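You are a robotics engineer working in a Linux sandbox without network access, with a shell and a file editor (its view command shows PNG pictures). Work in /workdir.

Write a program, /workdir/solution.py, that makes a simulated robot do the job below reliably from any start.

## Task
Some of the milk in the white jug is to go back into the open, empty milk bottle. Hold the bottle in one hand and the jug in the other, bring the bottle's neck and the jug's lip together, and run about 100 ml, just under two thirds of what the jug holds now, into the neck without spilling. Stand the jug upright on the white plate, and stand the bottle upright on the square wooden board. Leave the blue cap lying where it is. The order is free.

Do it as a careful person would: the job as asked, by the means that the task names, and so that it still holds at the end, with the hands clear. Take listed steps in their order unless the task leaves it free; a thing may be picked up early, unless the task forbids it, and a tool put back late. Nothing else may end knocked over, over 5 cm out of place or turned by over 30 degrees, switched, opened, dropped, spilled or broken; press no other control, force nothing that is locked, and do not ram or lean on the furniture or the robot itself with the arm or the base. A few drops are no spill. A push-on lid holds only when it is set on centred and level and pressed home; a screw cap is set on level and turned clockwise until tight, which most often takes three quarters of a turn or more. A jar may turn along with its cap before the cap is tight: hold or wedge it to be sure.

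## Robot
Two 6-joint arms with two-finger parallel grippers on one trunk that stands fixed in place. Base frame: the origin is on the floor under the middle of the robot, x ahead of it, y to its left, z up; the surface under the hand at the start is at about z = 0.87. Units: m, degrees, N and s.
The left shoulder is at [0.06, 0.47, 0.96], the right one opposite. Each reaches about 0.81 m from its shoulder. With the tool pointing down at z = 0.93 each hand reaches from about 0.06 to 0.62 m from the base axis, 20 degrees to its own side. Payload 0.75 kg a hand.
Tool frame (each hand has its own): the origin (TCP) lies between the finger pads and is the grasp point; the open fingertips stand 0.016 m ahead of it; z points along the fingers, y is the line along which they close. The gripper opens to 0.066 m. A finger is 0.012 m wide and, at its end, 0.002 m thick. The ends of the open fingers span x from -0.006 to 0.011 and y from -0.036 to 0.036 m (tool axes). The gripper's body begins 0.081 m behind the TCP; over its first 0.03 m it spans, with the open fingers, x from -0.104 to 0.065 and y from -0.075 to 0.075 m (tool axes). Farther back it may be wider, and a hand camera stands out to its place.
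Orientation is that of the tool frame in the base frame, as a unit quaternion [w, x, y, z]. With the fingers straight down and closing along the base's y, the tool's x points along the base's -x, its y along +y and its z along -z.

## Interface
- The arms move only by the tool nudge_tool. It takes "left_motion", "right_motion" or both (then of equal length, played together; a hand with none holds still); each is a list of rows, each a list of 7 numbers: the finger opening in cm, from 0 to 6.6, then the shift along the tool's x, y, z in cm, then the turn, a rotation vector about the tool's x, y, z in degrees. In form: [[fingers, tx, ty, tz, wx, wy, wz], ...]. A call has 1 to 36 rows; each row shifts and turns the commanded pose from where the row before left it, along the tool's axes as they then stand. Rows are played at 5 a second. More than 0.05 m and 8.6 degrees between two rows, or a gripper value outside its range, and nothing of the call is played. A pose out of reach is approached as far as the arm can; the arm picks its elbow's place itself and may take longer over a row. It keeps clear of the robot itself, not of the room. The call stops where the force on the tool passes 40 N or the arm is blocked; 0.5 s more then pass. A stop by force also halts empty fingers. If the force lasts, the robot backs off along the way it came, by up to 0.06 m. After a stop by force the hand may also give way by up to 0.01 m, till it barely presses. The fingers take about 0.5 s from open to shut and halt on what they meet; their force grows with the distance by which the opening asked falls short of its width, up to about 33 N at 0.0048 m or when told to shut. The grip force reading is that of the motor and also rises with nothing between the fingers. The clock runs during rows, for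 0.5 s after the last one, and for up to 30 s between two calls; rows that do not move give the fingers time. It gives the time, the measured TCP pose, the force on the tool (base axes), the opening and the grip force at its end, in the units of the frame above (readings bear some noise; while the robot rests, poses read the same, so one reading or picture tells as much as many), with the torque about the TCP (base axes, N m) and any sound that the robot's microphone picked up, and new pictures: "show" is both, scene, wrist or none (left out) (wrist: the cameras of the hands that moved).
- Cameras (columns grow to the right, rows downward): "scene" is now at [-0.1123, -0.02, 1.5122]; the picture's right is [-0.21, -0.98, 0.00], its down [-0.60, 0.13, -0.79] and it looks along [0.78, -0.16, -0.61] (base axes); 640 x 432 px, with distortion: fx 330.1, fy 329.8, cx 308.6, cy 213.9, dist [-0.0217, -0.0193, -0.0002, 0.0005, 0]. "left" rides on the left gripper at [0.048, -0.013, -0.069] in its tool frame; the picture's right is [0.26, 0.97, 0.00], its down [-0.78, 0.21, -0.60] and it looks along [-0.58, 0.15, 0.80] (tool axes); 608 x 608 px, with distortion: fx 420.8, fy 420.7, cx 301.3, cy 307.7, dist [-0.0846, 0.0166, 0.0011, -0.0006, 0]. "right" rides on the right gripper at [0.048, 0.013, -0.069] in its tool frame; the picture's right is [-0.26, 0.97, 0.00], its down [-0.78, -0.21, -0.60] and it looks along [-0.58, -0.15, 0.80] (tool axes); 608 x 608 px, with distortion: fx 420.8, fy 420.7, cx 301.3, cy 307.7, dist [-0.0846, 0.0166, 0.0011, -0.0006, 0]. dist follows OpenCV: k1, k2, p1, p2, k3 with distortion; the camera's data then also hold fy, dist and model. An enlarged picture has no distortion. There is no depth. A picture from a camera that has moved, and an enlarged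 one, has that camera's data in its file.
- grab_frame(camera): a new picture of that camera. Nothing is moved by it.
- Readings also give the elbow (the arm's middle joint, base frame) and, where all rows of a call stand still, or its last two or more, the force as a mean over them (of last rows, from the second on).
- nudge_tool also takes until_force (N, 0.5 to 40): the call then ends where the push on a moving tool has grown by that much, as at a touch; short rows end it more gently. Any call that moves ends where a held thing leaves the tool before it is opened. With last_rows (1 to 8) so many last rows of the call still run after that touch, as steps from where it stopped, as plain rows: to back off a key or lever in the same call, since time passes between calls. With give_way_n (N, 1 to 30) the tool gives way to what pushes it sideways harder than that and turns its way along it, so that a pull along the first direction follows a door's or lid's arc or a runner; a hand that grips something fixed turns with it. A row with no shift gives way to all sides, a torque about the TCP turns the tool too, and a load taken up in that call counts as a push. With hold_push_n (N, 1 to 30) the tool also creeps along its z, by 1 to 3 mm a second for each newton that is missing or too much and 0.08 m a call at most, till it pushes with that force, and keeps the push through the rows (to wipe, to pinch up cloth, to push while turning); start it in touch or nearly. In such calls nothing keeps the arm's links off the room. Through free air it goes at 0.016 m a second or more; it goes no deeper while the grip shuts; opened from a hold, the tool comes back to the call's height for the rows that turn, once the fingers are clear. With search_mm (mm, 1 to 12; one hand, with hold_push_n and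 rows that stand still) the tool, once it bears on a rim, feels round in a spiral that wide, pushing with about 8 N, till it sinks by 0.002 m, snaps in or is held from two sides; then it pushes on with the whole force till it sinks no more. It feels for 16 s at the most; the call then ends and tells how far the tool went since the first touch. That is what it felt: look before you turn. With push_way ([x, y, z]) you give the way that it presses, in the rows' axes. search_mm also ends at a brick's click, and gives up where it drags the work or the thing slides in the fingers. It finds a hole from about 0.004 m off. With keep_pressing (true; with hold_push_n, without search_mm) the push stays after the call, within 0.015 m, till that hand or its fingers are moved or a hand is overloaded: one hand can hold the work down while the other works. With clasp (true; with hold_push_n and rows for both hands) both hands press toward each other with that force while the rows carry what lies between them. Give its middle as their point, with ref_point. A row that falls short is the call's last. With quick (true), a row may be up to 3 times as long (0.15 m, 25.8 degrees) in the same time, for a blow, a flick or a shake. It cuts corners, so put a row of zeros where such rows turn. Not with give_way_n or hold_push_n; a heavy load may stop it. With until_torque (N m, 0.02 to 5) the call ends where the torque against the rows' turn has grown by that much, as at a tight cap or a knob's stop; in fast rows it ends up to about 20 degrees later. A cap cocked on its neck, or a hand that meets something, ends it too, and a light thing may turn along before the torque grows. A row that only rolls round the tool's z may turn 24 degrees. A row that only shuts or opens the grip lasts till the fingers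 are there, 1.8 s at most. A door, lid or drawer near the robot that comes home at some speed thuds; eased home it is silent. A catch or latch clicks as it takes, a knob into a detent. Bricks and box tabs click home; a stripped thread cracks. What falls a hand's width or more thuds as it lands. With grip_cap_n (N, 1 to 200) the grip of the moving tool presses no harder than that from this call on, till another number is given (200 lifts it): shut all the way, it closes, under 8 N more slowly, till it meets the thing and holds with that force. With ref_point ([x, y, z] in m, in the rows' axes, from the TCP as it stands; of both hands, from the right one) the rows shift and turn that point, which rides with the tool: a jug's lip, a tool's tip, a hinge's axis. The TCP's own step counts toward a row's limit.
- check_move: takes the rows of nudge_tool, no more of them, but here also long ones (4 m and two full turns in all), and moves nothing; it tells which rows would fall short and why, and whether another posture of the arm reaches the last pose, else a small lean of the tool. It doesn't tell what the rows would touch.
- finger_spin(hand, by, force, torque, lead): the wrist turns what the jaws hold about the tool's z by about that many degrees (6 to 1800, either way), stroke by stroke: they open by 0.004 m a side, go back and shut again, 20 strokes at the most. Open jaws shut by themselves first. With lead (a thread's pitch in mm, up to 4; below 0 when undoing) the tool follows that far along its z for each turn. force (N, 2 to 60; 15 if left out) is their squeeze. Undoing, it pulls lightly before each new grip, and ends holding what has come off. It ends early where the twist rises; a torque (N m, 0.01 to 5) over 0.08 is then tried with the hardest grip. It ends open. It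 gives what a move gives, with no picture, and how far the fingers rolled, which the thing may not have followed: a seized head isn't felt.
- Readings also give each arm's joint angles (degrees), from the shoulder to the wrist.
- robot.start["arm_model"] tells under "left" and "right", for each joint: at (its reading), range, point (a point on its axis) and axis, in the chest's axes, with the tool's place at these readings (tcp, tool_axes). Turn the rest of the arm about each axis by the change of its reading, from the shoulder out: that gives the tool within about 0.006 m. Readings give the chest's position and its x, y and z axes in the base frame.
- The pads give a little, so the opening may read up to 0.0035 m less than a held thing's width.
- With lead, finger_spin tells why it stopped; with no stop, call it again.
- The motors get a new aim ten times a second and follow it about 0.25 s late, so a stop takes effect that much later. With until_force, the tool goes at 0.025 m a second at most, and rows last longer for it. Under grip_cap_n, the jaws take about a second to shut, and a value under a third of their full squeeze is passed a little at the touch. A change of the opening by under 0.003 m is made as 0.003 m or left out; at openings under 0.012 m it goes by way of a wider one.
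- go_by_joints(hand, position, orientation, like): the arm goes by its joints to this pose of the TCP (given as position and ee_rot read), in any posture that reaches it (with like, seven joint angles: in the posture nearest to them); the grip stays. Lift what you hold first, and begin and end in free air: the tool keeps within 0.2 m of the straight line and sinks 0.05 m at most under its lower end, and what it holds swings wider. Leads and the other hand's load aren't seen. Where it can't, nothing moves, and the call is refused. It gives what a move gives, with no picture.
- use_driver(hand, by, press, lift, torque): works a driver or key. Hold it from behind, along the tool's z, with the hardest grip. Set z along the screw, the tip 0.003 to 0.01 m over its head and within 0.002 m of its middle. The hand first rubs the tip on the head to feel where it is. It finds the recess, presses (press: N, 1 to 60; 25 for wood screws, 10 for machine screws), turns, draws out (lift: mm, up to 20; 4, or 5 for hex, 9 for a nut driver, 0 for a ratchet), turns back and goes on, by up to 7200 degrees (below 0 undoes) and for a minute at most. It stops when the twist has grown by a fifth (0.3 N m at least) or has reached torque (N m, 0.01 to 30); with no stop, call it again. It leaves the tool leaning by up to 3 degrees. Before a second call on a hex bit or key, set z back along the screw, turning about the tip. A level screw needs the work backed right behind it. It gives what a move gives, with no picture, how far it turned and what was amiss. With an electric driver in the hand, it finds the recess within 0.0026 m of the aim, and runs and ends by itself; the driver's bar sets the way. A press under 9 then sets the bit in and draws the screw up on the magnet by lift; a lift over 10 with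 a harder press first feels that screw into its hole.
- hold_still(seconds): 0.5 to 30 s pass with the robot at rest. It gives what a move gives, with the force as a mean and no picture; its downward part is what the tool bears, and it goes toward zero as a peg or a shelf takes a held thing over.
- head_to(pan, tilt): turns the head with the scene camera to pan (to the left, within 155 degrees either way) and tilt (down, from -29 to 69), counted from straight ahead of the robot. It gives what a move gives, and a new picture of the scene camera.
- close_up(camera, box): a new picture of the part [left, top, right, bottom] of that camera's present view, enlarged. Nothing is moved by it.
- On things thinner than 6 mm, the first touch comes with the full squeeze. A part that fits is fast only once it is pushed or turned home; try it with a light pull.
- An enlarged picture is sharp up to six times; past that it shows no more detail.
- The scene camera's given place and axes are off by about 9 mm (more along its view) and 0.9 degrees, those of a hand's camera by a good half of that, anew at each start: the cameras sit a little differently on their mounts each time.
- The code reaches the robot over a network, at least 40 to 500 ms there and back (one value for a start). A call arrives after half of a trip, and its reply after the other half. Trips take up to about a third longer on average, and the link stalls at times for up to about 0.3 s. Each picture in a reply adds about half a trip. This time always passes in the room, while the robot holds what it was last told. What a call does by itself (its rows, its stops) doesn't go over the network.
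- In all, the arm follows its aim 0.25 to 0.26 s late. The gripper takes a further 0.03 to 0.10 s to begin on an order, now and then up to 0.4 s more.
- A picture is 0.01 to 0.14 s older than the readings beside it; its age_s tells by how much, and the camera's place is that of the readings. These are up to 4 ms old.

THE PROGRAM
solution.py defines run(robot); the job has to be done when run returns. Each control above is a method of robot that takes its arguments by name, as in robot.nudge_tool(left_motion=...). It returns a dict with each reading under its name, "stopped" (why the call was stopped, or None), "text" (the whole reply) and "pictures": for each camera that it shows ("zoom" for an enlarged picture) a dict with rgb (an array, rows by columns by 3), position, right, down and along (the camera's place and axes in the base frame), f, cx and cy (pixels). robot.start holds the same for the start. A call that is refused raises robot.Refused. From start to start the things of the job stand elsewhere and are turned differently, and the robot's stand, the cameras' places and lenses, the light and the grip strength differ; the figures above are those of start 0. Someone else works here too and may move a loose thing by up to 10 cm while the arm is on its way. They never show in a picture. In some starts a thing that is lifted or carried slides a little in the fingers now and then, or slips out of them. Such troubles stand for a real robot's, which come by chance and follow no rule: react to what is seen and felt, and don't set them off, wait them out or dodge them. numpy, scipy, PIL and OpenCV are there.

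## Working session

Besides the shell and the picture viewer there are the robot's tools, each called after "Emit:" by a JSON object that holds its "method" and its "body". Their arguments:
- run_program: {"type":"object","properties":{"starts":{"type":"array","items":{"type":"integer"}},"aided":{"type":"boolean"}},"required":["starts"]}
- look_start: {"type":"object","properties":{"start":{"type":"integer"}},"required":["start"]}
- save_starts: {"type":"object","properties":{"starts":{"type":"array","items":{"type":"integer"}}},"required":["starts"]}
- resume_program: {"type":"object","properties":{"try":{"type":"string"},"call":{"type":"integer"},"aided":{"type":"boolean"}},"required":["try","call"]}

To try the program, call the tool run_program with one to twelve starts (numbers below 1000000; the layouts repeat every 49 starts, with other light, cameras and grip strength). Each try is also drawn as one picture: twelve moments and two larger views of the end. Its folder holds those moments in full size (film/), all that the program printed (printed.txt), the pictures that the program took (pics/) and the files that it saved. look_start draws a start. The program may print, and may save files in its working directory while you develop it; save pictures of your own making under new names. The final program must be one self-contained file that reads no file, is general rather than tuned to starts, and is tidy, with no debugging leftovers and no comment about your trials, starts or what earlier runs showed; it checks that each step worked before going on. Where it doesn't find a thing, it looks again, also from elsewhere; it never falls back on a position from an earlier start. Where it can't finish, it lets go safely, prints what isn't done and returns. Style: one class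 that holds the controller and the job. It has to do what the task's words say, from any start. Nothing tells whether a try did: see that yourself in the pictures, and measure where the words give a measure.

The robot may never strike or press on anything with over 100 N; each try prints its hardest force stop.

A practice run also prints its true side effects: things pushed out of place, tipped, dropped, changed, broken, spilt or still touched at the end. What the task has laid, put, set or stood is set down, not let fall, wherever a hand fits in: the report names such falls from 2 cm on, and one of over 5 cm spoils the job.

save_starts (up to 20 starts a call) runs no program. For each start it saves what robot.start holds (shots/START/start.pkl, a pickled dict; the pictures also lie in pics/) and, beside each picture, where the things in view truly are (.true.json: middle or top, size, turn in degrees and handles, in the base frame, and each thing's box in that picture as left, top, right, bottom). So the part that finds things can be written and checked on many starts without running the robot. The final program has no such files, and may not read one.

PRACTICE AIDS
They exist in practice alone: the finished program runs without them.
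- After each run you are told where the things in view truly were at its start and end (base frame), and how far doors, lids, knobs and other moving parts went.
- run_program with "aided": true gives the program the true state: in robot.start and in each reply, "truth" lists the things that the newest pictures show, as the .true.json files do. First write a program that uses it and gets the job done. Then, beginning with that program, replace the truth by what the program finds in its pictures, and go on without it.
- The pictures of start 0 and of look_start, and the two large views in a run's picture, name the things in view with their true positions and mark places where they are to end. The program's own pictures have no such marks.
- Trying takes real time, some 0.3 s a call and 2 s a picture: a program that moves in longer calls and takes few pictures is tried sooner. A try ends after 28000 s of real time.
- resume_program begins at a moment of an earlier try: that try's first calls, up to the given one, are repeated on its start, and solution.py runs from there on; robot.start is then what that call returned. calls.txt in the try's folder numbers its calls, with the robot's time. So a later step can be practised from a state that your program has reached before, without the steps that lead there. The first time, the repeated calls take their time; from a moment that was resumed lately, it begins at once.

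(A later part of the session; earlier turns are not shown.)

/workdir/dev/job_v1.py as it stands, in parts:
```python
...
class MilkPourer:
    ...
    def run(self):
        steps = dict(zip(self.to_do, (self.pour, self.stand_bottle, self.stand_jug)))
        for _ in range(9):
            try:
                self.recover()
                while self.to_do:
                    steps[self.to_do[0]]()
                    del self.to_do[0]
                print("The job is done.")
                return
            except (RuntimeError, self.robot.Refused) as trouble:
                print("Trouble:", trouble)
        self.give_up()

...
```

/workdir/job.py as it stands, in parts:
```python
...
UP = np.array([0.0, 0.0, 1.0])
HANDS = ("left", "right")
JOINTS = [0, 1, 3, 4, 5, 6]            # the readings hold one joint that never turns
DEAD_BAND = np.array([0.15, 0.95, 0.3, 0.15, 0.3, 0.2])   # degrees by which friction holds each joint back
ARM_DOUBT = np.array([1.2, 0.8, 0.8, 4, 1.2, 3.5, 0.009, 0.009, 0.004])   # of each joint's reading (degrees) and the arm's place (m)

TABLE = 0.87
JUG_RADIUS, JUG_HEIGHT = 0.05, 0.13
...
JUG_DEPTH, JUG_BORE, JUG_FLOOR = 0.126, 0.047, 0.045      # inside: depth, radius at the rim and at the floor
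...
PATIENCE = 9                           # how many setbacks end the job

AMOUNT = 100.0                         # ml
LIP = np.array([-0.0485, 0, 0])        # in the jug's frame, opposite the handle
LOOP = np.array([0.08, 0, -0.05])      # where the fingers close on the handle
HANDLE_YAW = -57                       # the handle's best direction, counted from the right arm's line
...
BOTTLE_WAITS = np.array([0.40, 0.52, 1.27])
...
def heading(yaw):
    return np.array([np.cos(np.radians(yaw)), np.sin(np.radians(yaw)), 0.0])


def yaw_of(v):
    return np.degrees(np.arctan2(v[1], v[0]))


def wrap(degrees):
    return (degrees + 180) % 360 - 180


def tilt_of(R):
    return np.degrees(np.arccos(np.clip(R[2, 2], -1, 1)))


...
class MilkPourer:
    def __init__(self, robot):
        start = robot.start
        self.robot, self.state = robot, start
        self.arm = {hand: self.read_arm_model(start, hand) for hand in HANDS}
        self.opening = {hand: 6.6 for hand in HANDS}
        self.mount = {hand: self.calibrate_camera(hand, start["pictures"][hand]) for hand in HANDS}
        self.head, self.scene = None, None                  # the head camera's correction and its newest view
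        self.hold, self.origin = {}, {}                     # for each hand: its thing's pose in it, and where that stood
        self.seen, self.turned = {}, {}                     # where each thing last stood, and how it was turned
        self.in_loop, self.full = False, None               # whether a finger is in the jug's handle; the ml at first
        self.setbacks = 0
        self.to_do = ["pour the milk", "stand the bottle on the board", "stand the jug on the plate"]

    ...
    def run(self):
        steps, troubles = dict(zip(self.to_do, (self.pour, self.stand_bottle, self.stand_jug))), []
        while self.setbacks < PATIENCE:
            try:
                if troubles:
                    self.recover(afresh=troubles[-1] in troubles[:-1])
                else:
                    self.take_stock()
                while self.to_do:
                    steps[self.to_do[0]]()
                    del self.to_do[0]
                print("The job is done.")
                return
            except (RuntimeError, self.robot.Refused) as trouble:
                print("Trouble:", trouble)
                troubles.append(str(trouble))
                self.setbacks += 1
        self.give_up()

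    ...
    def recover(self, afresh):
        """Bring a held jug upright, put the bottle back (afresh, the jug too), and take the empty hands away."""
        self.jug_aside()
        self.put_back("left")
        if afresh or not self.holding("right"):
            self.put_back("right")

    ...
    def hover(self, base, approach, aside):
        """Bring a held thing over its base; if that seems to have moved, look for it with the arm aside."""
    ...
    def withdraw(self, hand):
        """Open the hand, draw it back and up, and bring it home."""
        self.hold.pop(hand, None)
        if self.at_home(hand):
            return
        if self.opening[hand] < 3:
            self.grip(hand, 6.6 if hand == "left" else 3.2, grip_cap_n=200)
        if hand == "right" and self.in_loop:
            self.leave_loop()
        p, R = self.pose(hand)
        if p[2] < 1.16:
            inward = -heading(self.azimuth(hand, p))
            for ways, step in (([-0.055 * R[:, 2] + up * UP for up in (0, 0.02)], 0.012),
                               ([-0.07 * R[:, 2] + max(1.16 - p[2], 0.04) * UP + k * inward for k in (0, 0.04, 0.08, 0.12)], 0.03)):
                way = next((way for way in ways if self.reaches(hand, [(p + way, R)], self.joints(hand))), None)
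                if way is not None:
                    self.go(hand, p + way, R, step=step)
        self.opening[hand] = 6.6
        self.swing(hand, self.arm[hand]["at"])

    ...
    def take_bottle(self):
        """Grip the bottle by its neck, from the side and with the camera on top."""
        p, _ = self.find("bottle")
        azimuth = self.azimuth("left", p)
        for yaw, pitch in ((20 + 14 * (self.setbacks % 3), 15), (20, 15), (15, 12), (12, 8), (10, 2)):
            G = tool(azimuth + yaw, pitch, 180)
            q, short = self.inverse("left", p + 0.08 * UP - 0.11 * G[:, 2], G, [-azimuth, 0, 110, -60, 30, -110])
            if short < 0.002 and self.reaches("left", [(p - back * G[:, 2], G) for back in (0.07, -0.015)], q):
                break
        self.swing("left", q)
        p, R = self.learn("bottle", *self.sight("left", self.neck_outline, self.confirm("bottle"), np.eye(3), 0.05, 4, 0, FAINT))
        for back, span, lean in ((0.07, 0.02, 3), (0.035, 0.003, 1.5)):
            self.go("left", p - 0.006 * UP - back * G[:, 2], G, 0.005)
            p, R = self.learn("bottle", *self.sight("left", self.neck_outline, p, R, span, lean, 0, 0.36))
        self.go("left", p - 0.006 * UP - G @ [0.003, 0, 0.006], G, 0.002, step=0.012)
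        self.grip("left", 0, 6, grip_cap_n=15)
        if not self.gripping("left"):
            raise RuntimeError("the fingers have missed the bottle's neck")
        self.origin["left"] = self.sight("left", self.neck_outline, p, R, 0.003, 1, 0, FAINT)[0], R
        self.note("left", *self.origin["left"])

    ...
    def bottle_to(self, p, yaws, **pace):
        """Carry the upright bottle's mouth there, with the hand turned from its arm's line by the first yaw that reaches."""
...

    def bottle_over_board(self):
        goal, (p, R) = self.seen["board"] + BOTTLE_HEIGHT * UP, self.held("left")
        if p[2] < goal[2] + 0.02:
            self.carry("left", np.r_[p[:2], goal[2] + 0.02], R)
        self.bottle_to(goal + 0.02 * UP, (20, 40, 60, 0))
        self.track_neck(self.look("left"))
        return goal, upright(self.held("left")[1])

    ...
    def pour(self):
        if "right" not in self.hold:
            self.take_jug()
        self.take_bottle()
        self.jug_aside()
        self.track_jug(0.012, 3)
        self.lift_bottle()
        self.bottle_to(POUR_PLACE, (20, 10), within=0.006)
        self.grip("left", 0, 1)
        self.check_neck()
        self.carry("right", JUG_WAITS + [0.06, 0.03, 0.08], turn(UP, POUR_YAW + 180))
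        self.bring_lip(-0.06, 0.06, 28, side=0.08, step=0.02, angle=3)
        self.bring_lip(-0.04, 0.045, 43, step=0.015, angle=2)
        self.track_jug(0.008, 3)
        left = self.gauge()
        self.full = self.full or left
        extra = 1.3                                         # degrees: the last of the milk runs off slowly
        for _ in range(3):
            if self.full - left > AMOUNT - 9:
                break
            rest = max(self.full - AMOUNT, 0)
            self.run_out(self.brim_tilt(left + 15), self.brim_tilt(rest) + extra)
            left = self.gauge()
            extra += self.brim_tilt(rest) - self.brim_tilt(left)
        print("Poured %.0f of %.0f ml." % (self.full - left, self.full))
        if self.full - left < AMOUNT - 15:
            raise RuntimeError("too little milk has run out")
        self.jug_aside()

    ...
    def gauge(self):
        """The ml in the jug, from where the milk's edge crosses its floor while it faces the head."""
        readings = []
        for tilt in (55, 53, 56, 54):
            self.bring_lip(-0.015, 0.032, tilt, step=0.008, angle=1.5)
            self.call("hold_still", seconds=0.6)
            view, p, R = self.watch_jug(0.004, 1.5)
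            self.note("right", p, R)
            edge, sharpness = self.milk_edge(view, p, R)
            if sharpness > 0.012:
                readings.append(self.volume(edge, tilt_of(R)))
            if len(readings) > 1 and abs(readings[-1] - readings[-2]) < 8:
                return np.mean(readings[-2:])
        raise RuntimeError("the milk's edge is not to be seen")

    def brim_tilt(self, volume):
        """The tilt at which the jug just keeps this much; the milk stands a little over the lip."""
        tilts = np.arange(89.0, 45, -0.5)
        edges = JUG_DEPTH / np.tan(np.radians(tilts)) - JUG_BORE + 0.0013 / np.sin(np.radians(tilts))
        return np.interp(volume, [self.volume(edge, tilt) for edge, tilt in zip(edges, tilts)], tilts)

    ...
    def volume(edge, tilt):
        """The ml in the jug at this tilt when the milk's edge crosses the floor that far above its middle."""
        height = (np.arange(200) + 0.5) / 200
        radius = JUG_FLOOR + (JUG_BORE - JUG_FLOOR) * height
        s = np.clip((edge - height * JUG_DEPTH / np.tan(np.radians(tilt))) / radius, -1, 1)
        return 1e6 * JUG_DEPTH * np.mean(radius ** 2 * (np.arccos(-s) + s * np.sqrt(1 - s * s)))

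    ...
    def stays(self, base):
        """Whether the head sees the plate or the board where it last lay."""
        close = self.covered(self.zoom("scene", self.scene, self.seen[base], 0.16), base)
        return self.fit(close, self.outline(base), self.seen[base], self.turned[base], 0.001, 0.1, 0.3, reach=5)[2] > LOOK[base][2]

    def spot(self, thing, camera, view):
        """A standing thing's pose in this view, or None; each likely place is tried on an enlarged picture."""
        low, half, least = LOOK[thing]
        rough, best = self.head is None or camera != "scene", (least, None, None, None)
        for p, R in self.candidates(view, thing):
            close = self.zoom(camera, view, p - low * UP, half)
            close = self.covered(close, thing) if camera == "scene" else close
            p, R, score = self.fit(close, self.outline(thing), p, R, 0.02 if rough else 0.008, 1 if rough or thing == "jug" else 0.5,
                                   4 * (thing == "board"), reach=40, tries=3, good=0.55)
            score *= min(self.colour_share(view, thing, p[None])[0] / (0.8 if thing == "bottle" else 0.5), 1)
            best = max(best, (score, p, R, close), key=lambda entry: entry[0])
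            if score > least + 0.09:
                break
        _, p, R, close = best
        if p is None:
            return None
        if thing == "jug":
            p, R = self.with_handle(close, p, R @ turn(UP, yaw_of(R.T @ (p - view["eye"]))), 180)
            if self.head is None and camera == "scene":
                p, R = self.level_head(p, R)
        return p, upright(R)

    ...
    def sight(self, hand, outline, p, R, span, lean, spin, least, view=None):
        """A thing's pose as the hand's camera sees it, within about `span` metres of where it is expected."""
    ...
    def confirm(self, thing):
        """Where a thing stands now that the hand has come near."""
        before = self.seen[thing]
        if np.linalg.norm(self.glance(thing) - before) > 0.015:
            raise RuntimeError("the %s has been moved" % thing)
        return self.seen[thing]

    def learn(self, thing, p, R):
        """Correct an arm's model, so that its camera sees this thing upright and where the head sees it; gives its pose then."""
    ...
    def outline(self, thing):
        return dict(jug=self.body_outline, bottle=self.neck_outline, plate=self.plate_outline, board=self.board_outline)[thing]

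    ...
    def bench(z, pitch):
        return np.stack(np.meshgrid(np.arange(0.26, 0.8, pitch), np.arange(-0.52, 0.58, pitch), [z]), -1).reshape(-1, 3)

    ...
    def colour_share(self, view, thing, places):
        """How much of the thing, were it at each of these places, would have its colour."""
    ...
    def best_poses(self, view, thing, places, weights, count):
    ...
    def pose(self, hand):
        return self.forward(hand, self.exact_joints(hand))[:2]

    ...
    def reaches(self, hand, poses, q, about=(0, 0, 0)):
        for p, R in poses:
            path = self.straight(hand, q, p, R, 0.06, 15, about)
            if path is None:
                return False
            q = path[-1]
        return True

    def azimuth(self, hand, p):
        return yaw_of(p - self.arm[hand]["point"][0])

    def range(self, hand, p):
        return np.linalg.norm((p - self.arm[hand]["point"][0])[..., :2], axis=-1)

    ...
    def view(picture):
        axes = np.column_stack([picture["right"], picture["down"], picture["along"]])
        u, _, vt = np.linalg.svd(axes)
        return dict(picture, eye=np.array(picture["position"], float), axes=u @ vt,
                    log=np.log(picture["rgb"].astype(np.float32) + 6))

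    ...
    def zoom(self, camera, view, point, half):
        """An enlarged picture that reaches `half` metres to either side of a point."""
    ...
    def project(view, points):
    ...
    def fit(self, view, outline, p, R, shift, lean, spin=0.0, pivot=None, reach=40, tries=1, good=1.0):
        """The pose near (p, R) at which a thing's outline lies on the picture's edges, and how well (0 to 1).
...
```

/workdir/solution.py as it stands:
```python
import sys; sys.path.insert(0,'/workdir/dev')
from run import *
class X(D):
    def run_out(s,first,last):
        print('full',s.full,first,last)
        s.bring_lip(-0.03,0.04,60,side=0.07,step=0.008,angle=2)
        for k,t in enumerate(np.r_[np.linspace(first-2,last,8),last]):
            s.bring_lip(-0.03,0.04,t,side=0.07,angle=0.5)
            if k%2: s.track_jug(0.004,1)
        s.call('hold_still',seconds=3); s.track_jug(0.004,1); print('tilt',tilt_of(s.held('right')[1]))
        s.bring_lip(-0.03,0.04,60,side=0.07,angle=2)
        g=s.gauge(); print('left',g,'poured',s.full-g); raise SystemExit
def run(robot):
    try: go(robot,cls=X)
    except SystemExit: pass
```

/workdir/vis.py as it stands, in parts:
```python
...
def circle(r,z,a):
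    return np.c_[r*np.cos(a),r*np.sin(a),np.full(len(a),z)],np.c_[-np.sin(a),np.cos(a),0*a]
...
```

```bash
cd /workdir; cat dev/pourlog.py; python3 dev/pourlog.py 032; python3 dev/pourlog.py 031; python3 - <<'E'
import sys; sys.path.insert(0,'/workdir')
from job import *
M=MilkPourer
for t in (68,70,72,78,79,79.5,80,80.5,81,81.5,82):
    e=JUG_DEPTH/np.tan(np.radians(t))-JUG_BORE+0.0013/np.sin(np.radians(t))
    print(t, round(M.volume(e,t),1))
for e,t in ((0.015,54.6),(0.0162,53.1),(-0.0028,54.6),(-0.004,54.0)):
    print(e,t,[round(M.volume(e-b,t),1) for b in (0,0.001,0.0015,0.002)])
E
```

```text
import sys,re,glob
for d in sorted(glob.glob('/workdir/runs/%s*'%sys.argv[1])):
    t=open(d+'/trace.txt').read()
    if 'run_out' not in t: continue
    t=t[t.index('run_out'):]; t=t[:t.index('jug_aside')] if 'jug_aside' in t else t; o=[]; lips=[]
    for l in t.split('\n'):
        m=re.search(r'watch_jug \S+ (\S+) .* tilt (\S+) yaw .*\] \S+ (\S+)$',l)
        if m: o.append('%s(T%s)'%(m[2],m[3]))
        elif 'watch_jug' in l: o.append(re.search(r'tilt (\S+)',l)[1])
        m=re.search(r'lip (\w+) \[(.*)\] tilt (\S+)',l)
        if m: lips.append([m[1]=='True',*map(float,m[2].split()),float(m[3])])
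        m=re.search(r'V (\S+)',l)
        if m: o.append('V'+m[1])
    import numpy as np; L=np.array(lips)[3:]
    print(d.split('/')[-1],' '.join(o),'| last',L[-1,4],'miss',int((L[:,0]==0).sum()),'ahead %.1f..%.1f side %.1f..%.1f'%(L[:,1].min(),L[:,1].max(),L[:,2].min(),L[:,2].max()),'h-h0 %.1f..%.1f'%((h:=L[:,3]-6-20/np.tan(np.radians(L[:,4]))).min(),h.max()))
032_start15 67.9(T67) 71.1(T71) 74.2(T74) 74.9(T75) 76.8(T77) 77.7(T77) 78.4(T78) 80.4(T80) 53.8(T54) V73.1 53.4(T54) V73.6 | last 80.6 miss 4 ahead 0.4..2.4 side -0.8..1.0 h-h0 -0.5..1.5
032_start16 68.0(T68) 71.2(T71) 75.0(T75) 78.5(T78) 53.7(T54) V73.8 53.0(T53) V73.5 | last 80.4 miss 0 ahead 0.6..2.4 side -0.7..0.7 h-h0 0.0..1.5
032_start19 67.8(T68) 70.9(T71) 74.5(T74) 78.8(T79) 53.4(T54) V72.8 53.1(T53) V73.0 | last 80.4 miss 0 ahead 0.9..2.5 side -0.8..0.8 h-h0 -0.1..1.0
032_start72 68.0(T68) 71.0(T71) 74.6(T74) 74.6(T74) 78.4(T78) 79.5(T79) 53.9(T54) V73.5 53.3(T54) V73.5 | last 80.4 miss 2 ahead -0.0..2.9 side -1.2..0.9 h-h0 -0.3..2.3
032_start73 67.7(T67) 70.8(T70) 74.6(T74) 78.4(T78) 78.4(T78) 54.2(T55) V73.6 53.3(T54) V73.4 | last 80.5 miss 1 ahead 0.5..1.9 side -0.6..0.8 h-h0 -0.5..1.8
032_start74 67.6(T67) 71.1(T71) 74.5(T74) 78.6(T78) 54.2(T54) V69.2 53.3(T54) V68.7 | last 80.6 miss 0 ahead 0.8..2.4 side -0.6..1.2 h-h0 -0.3..1.0
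032_start75 66.8(T67) 71.5(T71) 74.7(T74) 77.7(T77) 78.6(T78) 54.1(T55) V72.5 53.1(T53) V71.3 | last 80.5 miss 1 ahead -0.0..2.8 side -0.9..0.8 h-h0 -0.8..1.7
032_start76 68.0(T68) 71.0(T71) 74.9(T75) 78.6(T78) 54.7(T55) V68.3 52.8(T53) V68.1 | last 80.6 miss 0 ahead 0.5..3.2 side -1.5..0.9 h-h0 -1.0..1.0
032_start81 68.2(T68) 70.8(T70) 74.3(T74) 78.2(T78) 54.5(T55) V76.7 53.7(T54) V75.3 | last 80.2 miss 0 ahead 0.3..3.0 side -2.0..0.9 h-h0 -0.7..1.5
031_start11 69.0(T69) 72.9(T73) 75.8(T75) 54.3(T55) V87.7 53.1(T53) V87.3 76.0(T76) 78.5(T78) 54.5(T55) V74.1 52.7(T53) V73.5 | last 80.5 miss 0 ahead 0.2..3.8 side -0.9..1.0 h-h0 -0.3..5.6
031_start13 69.6(T69) 73.3(T73) 77.0(T77) 54.4(T55) V81.8 53.0(T53) V81.8 75.5(T75) 77.8(T78) 54.6(T55) V73.6 53.3(T54) V73.3 | last 80.2 miss 0 ahead 0.2..3.6 side -1.0..1.2 h-h0 -0.4..7.1
031_start14 69.4(T69) 73.1(T73) 77.1(T77) 54.5(T55) V82.2 52.9(T53) V81.5 | last 79.0 miss 0 ahead 0.8..3.7 side -0.6..1.0 h-h0 -0.6..1.7
031_start18 69.8(T69) 73.1(T73) 76.9(T77) 54.3(T55) V85.1 53.2(T54) V84.2 75.1(T75) 78.3(T78) 54.4(T55) V66.0 53.1(T53) V65.7 | last 80.4 miss 0 ahead 0.3..6.6 side -0.8..5.3 h-h0 -0.9..13.9
031_start3 69.7(T69) 72.7(T72) 77.1(T77) 54.3(T55) V81.4 53.2(T53) V81.4 75.5(T75) 78.3(T78) 54.4(T55) V73.3 52.9(T53) V73.1 | last 80.0 miss 0 ahead 0.0..5.6 side -1.4..2.8 h-h0 -0.5..6.1
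031_start4 69.9(T70) 72.8(T73) 76.8(T77) 54.5(T55) V82.0 53.1(T53) V81.3 | last 79.0 miss 0 ahead 0.6..2.7 side -1.0..0.5 h-h0 -0.3..1.6
031_start6 70.1(T70) 73.0(T73) 73.9(T74) 77.2(T77) 77.2(T77) 54.7(T55) V87.1 53.2(T54) V86.9 76.0(T76) 78.6(T79) 54.1(T54) V68.3 53.2(T54) V67.6 | last 80.3 miss 2 ahead 0.9..3.0 side -1.1..6.4 h-h0 -0.7..8.0
031_start7 69.5(T69) 73.0(T73) 76.9(T77) 54.0(T54) V79.7 53.2(T54) V80.0 | last 79.4 miss 0 ahead 0.7..2.5 side -0.6..0.6 h-h0 -0.6..1.9
68 205.0
70 178.2
72 152.6
78 84.4
79 74.3
79.5 69.5
80 64.7
80.5 60.0
81 55.5
81.5 51.1
82 46.7
0.015 54.6 [np.float64(171.6), np.float64(165.1), np.float64(161.9), np.float64(158.7)]
0.0162 53.1 [np.float64(169.6), np.float64(163.4), np.float64(160.3), np.float64(157.2)]
-0.0028 54.6 [np.float64(75.4), np.float64(71.2), np.float64(69.2), np.float64(67.2)]
-0.004 54.0 [np.float64(68.8), np.float64(64.9), np.float64(63.0), np.float64(61.1)]
```

```bash
cd /workdir; cp job.py dev/job_v4.py; python3 - <<'E'
s=open('job.py').read()
def rep(a,b,n=1):
    global s
    assert s.count(a)==n,(a,s.count(a))
    s=s.replace(a,b)
rep('''        self.setbacks = 0
''','''        self.troubles = []
''')
rep('''        steps, troubles = dict(zip(self.to_do, (self.pour, self.stand_bottle, self.stand_jug))), []
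        while self.setbacks < PATIENCE:
            try:
                if troubles:
                    self.recover(afresh=troubles[-1] in troubles[:-1])
''','''        steps = dict(zip(self.to_do, (self.pour, self.stand_bottle, self.stand_jug)))
        while len(self.troubles) < PATIENCE:
            try:
                if self.troubles:
                    self.recover(afresh=self.troubles[-1] in self.troubles[:-1])
''')
rep('''                troubles.append(str(trouble))
                self.setbacks += 1
''','''                self.troubles.append(str(trouble))
''')
rep("(self.setbacks % 3)","(len(self.troubles) % 3)")
rep("extra = 1.3                                         # degrees","extra = 0.7                                         # degrees")
rep("readings.append(self.volume(edge, tilt_of(R)))","readings.append(self.volume(edge - MENISCUS, tilt_of(R)))")
rep("+ 0.0013 / np.sin","+ MENISCUS / np.sin")
rep('''AMOUNT = 100.0                         # ml
''','''AMOUNT = 100.0                         # ml
MENISCUS = 0.0013                      # by which the milk stands over the lip, and its edge creeps up the floor
''')
rep("The tilt at which the jug just keeps this much; the milk stands a little over the lip.","The tilt at which the jug just keeps this much.")
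open('job.py','w').write(s)
E
awk 'length>120{print FILENAME":"FNR": "length}' job.py | wc -l; awk 'length>120{print FNR": "length": "$0}' job.py
```

```text
26
10: 133: ARM_DOUBT = np.array([1.2, 0.8, 0.8, 4, 1.2, 3.5, 0.009, 0.009, 0.004])   # of each joint's reading (degrees) and the arm's place (m)
24: 122: FOUND, FAINT = 0.42, 0.32              # the least scores at which an outline counts as seen: anywhere, and where expected
25: 132: LOOK = dict(jug=(0.06, 0.14, 0.36), bottle=(0.01, 0.1, 0.35),   # a close-up's middle below the top, its half width, the least score
112: 121:         self.hold, self.origin = {}, {}                     # for each hand: its thing's pose in it, and where that stood
230: 132:                                ([-0.07 * R[:, 2] + max(1.16 - p[2], 0.04) * UP + k * inward for k in (0, 0.04, 0.08, 0.12)], 0.03)):
283: 138:         return abs(wrap(yaw_of(R[:, 0]) - self.azimuth("right", p) - HANDLE_YAW)) < slack and self.range("right", p) < 0.52 + slack / 1000
311: 134:             poses = [(at + 0.025 * UP, axes), (at + shift + 0.025 * UP, axes), (end + 0.025 * UP, turned), (end - 0.002 * UP, turned)]
335: 123:         cost += 5 * np.maximum(self.range("right", places) - 0.46, 0) + 5 * np.maximum(min(0.34, jug[0]) - places[:, 0], 0)
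402: 129:         p, R = self.learn("bottle", *self.sight("left", self.neck_outline, self.confirm("bottle"), np.eye(3), 0.05, 4, 0, FAINT))
418: 125:         for drop, shift, lean, tries in ((0, 0.001, 1, 1), (0.003, 0.002, 2, 3), (0.008, 0.002, 2, 3), (0.013, 0.002, 2, 3)):
419: 131:             at, axes, score = self.fit(view, self.neck_outline, p - drop * UP, R, shift, lean, 0, None, 16000 * shift, tries, 0.52)
436: 125:         """Carry the upright bottle's mouth there, with the hand turned from its arm's line by the first yaw that reaches."""
465: 121:         self.origin["left"] = self.hover("board", self.bottle_over_board, lambda: self.bottle_to(BOTTLE_WAITS, (20, 40)))
516: 122:         """Find the neck and the lip with the left hand's camera, searching ever wider; tells whether the lip was seen."""
602: 123:         """The pose of a standing thing, from the head; failing that, from the head turned aside and from a raised hand."""
619: 131:         return self.fit(close, self.outline(base), self.seen[base], self.turned[base], 0.001, 0.1, 0.3, reach=5)[2] > LOOK[base][2]
628: 133:             p, R, score = self.fit(close, self.outline(thing), p, R, 0.02 if rough else 0.008, 1 if rough or thing == "jug" else 0.5,
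659: 122:                     cv2.circle(hidden, tuple(map(int, self.project(view, point))), int(radius * view["f"] / depth), 1, -1)
715: 129:         """Correct an arm's model, so that its camera sees this thing upright and where the head sees it; gives its pose then."""
742: 127:         return dict(jug=self.body_outline, bottle=self.neck_outline, plate=self.plate_outline, board=self.board_outline)[thing]
794: 122:         """The likeliest poses of a standing thing: the best one near its last place, then the best three on the bench."""
797: 125:             weights = self.colour_share(view, thing, self.seen[thing] + around) ** 2 / (1 + (around ** 2).sum(1) / 0.03 ** 2)
1060: 121:         at, axes, _ = self.fit(view, lambda eye: (P, T), np.zeros(3), np.eye(3), 0.004, 0.3, pivot=view["eye"], reach=15)
1066: 122:         """The edges that cross each point of an outline within `reach` pixels: where they lie and what they are worth."""
1156: 136:             at, axes, score = self.fit(view, outline, start, R, 0.002 + span / 12, lean, 0, start + P.mean(0), 20 + 700 * span, 2, good)
1195: 125:             covered = (np.hypot(sight[..., 0], sight[..., 1]) < JUG_RADIUS + 0.002) & (np.abs(sight[..., 2] + 0.065) < 0.067)
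```

```bash
cd /workdir; python3 - <<'E'
s=open('job.py').read()
def rep(a,b,n=1):
    global s
    assert s.count(a)==n,(a,s.count(a))
    s=s.replace(a,b)
rep('''JOINTS = [0, 1, 3, 4, 5, 6]            # the readings hold one joint that never turns
DEAD_BAND = np.array([0.15, 0.95, 0.3, 0.15, 0.3, 0.2])   # degrees by which friction holds each joint back
ARM_DOUBT = np.array([1.2, 0.8, 0.8, 4, 1.2, 3.5, 0.009, 0.009, 0.004])   # of each joint's reading (degrees) and the arm's place (m)
''','''JOINTS = [0, 1, 3, 4, 5, 6]                               # the readings hold one joint that never turns
DEAD_BAND = np.array([0.15, 0.95, 0.3, 0.15, 0.3, 0.2])   # degrees by which friction holds each joint back
# How far each joint's reading (degrees) and the arm's place (m) may be off.
ARM_DOUBT = np.array([1.2, 0.8, 0.8, 4, 1.2, 3.5, 0.009, 0.009, 0.004])
''')
rep('''FOUND, FAINT = 0.42, 0.32              # the least scores at which an outline counts as seen: anywhere, and where expected
LOOK = dict(jug=(0.06, 0.14, 0.36), bottle=(0.01, 0.1, 0.35),   # a close-up's middle below the top, its half width, the least score
            plate=(0, 0.15, 0.38), board=(0.01, 0.17, 0.3))
PATIENCE = 9                           # how many setbacks end the job
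''','''
# For the head's close-up of each thing: how far below the top it aims, its half width, and the least score.
LOOK = dict(jug=(0.06, 0.14, 0.36), bottle=(0.01, 0.1, 0.35), plate=(0, 0.15, 0.38), board=(0.01, 0.17, 0.3))
FOUND, FAINT = 0.42, 0.32              # the least scores of an outline that is seen clearly, and just so
PATIENCE = 9                           # how many troubles end the job
''')
rep('''        self.head, self.scene = None, None                  # the head camera's correction and its newest view
        self.hold, self.origin = {}, {}                     # for each hand: its thing's pose in it, and where that stood
        self.seen, self.turned = {}, {}                     # where each thing last stood, and how it was turned
        self.in_loop, self.full = False, None               # whether a finger is in the jug's handle; the ml at first
''','''        self.head, self.scene = None, None      # the head camera's correction and its newest view
        self.hold, self.origin = {}, {}         # for each hand: its thing's pose in it, and where that stood
        self.seen, self.turned = {}, {}         # where each thing last stood, and how it was turned
        self.in_loop = False                    # whether a finger is in the jug's handle
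        self.full = None                        # the ml in the jug before pouring
''')
rep('''            inward = -heading(self.azimuth(hand, p))
            for ways, step in (([-0.055 * R[:, 2] + up * UP for up in (0, 0.02)], 0.012),
                               ([-0.07 * R[:, 2] + max(1.16 - p[2], 0.04) * UP + k * inward for k in (0, 0.04, 0.08, 0.12)], 0.03)):
''','''            inward, rise = -heading(self.azimuth(hand, p)), max(1.16 - p[2], 0.04) * UP
            for ways, step in (([-0.055 * R[:, 2] + up * UP for up in (0, 0.02)], 0.012),
                               ([-0.07 * R[:, 2] + rise + k * inward for k in (0, 0.04, 0.08, 0.12)], 0.03)):
''')
rep('''        return abs(wrap(yaw_of(R[:, 0]) - self.azimuth("right", p) - HANDLE_YAW)) < slack and self.range("right", p) < 0.52 + slack / 1000
''','''        """Whether the jug's handle is within `slack` degrees of its best direction, and in good reach."""
        off = wrap(yaw_of(R[:, 0]) - self.azimuth("right", p) - HANDLE_YAW)
        return abs(off) < slack and self.range("right", p) < 0.52 + slack / 1000
''')
rep('''            poses = [(at + 0.025 * UP, axes), (at + shift + 0.025 * UP, axes), (end + 0.025 * UP, turned), (end - 0.002 * UP, turned)]
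''','''            poses = [(at + 0.025 * UP, axes), (at + shift + 0.025 * UP, axes),
                     (end + 0.025 * UP, turned), (end - 0.002 * UP, turned)]
''')
rep('''        cost += 5 * np.maximum(self.range("right", places) - 0.46, 0) + 5 * np.maximum(min(0.34, jug[0]) - places[:, 0], 0)
''','''        cost += 5 * np.maximum(self.range("right", places) - 0.46, 0)
        cost += 5 * np.maximum(min(0.34, jug[0]) - places[:, 0], 0)
''')
rep('''        p, R = self.learn("bottle", *self.sight("left", self.neck_outline, self.confirm("bottle"), np.eye(3), 0.05, 4, 0, FAINT))
''','''        p = self.confirm("bottle")
        p, R = self.learn("bottle", *self.sight("left", self.neck_outline, p, np.eye(3), 0.05, 4, 0, FAINT))
''')
rep('''        for drop, shift, lean, tries in ((0, 0.001, 1, 1), (0.003, 0.002, 2, 3), (0.008, 0.002, 2, 3), (0.013, 0.002, 2, 3)):
            at, axes, score = self.fit(view, self.neck_outline, p - drop * UP, R, shift, lean, 0, None, 16000 * shift, tries, 0.52)
''','''        for drop in (0, 0.003, 0.008, 0.013):
            wider, tries = (2, 3) if drop else (1, 1)
            at, axes, score = self.fit(view, self.neck_outline, p - drop * UP, R, 0.001 * wider, wider,
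                                       reach=16 * wider, tries=tries, good=0.52)
''')
rep('''        """Carry the upright bottle's mouth there, with the hand turned from its arm's line by the first yaw that reaches."""
''','''        """Carry the upright bottle's mouth there, the hand turned off its arm's line by the first yaw that reaches."""
''')
rep('''        self.origin["left"] = self.hover("board", self.bottle_over_board, lambda: self.bottle_to(BOTTLE_WAITS, (20, 40)))
''','''        self.origin["left"] = self.hover("board", self.bottle_over_board, self.bottle_aside)
''')
rep('''    def bottle_over_board(self):
''','''    def bottle_aside(self):
        self.bottle_to(BOTTLE_WAITS, (20, 40))

    def bottle_over_board(self):
''')
rep('''"""Find the neck and the lip with the left hand's camera, searching ever wider; tells whether the lip was seen."""''',
    '''"""Find the neck and the lip with the left hand's camera, searching ever wider; tells if the lip was seen."""''')
rep('''"""The pose of a standing thing, from the head; failing that, from the head turned aside and from a raised hand."""''',
    '''"""A standing thing's pose, from the head; failing that, from the head turned aside and from a raised hand."""''')
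rep('''        close = self.covered(self.zoom("scene", self.scene, self.seen[base], 0.16), base)
        return self.fit(close, self.outline(base), self.seen[base], self.turned[base], 0.001, 0.1, 0.3, reach=5)[2] > LOOK[base][2]
''','''        p, R = self.seen[base], self.turned[base]
        close = self.covered(self.zoom("scene", self.scene, p, 0.16), base)
        return self.fit(close, self.outline(base), p, R, 0.001, 0.1, 0.3, reach=5)[2] > LOOK[base][2]
''')
rep('''        rough, best = self.head is None or camera != "scene", (least, None, None, None)
''','''        rough, best = self.head is None or camera != "scene", (least, None, None, None)
        doubt = (0.02, 1) if rough else (0.008, 1 if thing == "jug" else 0.5)
''')
rep('''            p, R, score = self.fit(close, self.outline(thing), p, R, 0.02 if rough else 0.008, 1 if rough or thing == "jug" else 0.5,
                                   4 * (thing == "board"), reach=40, tries=3, good=0.55)
''','''            p, R, score = self.fit(close, self.outline(thing), p, R, *doubt, 4 * (thing == "board"), tries=3, good=0.55)
''')
rep('''                    cv2.circle(hidden, tuple(map(int, self.project(view, point))), int(radius * view["f"] / depth), 1, -1)
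''','''                    middle = tuple(map(int, self.project(view, point)))
                    cv2.circle(hidden, middle, int(radius * view["f"] / depth), 1, -1)
''')
rep('''        """Correct an arm's model, so that its camera sees this thing upright and where the head sees it; gives its pose then."""
''','''        """Correct an arm's model so that its camera sees this thing upright and where the head does; gives its pose."""
''')
rep('''        return dict(jug=self.body_outline, bottle=self.neck_outline, plate=self.plate_outline, board=self.board_outline)[thing]
''','''        return dict(jug=self.body_outline, bottle=self.neck_outline,
                    plate=self.plate_outline, board=self.board_outline)[thing]
''')
rep('''"""The likeliest poses of a standing thing: the best one near its last place, then the best three on the bench."""''',
    '''"""The likeliest poses of a standing thing: the best near its last place, then the best three on the bench."""''')
rep('''            weights = self.colour_share(view, thing, self.seen[thing] + around) ** 2 / (1 + (around ** 2).sum(1) / 0.03 ** 2)
            yield from self.best_poses(view, thing, self.seen[thing] + around, weights, 1)
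''','''            places, nearness = self.seen[thing] + around, 1 / (1 + (around ** 2).sum(1) / 0.03 ** 2)
            yield from self.best_poses(view, thing, places, nearness * self.colour_share(view, thing, places) ** 2, 1)
''')
rep('''        at, axes, _ = self.fit(view, lambda eye: (P, T), np.zeros(3), np.eye(3), 0.004, 0.3, pivot=view["eye"], reach=15)
''','''        at, axes, _ = self.fit(view, lambda _: (P, T), np.zeros(3), np.eye(3), 0.004, 0.3, pivot=view["eye"], reach=15)
''')
rep('''"""The edges that cross each point of an outline within `reach` pixels: where they lie and what they are worth."""''',
    '''"""The edges within `reach` pixels of each point of an outline: where they lie and what they are worth."""''')
rep('''            at, axes, score = self.fit(view, outline, start, R, 0.002 + span / 12, lean, 0, start + P.mean(0), 20 + 700 * span, 2, good)
''','''            at, axes, score = self.fit(view, outline, start, R, 0.002 + span / 12, lean, pivot=start + P.mean(0),
                                       reach=20 + 700 * span, tries=2, good=good)
''')
rep('''            covered = (np.hypot(sight[..., 0], sight[..., 1]) < JUG_RADIUS + 0.002) & (np.abs(sight[..., 2] + 0.065) < 0.067)
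''','''            x, y, z = np.moveaxis(sight, -1, 0)
            covered = (np.hypot(x, y) < JUG_RADIUS + 0.002) & (np.abs(z + JUG_HEIGHT / 2) < JUG_HEIGHT / 2 + 0.002)
''')
open('job.py','w').write(s)
E
awk 'length>120{print FNR": "length": "$0}' job.py; python3 -c "import job"; python3 -m pyflakes job.py 2>&1 | head; cp job.py solution.py
```

```text
python3.13: No module named pyflakes
```

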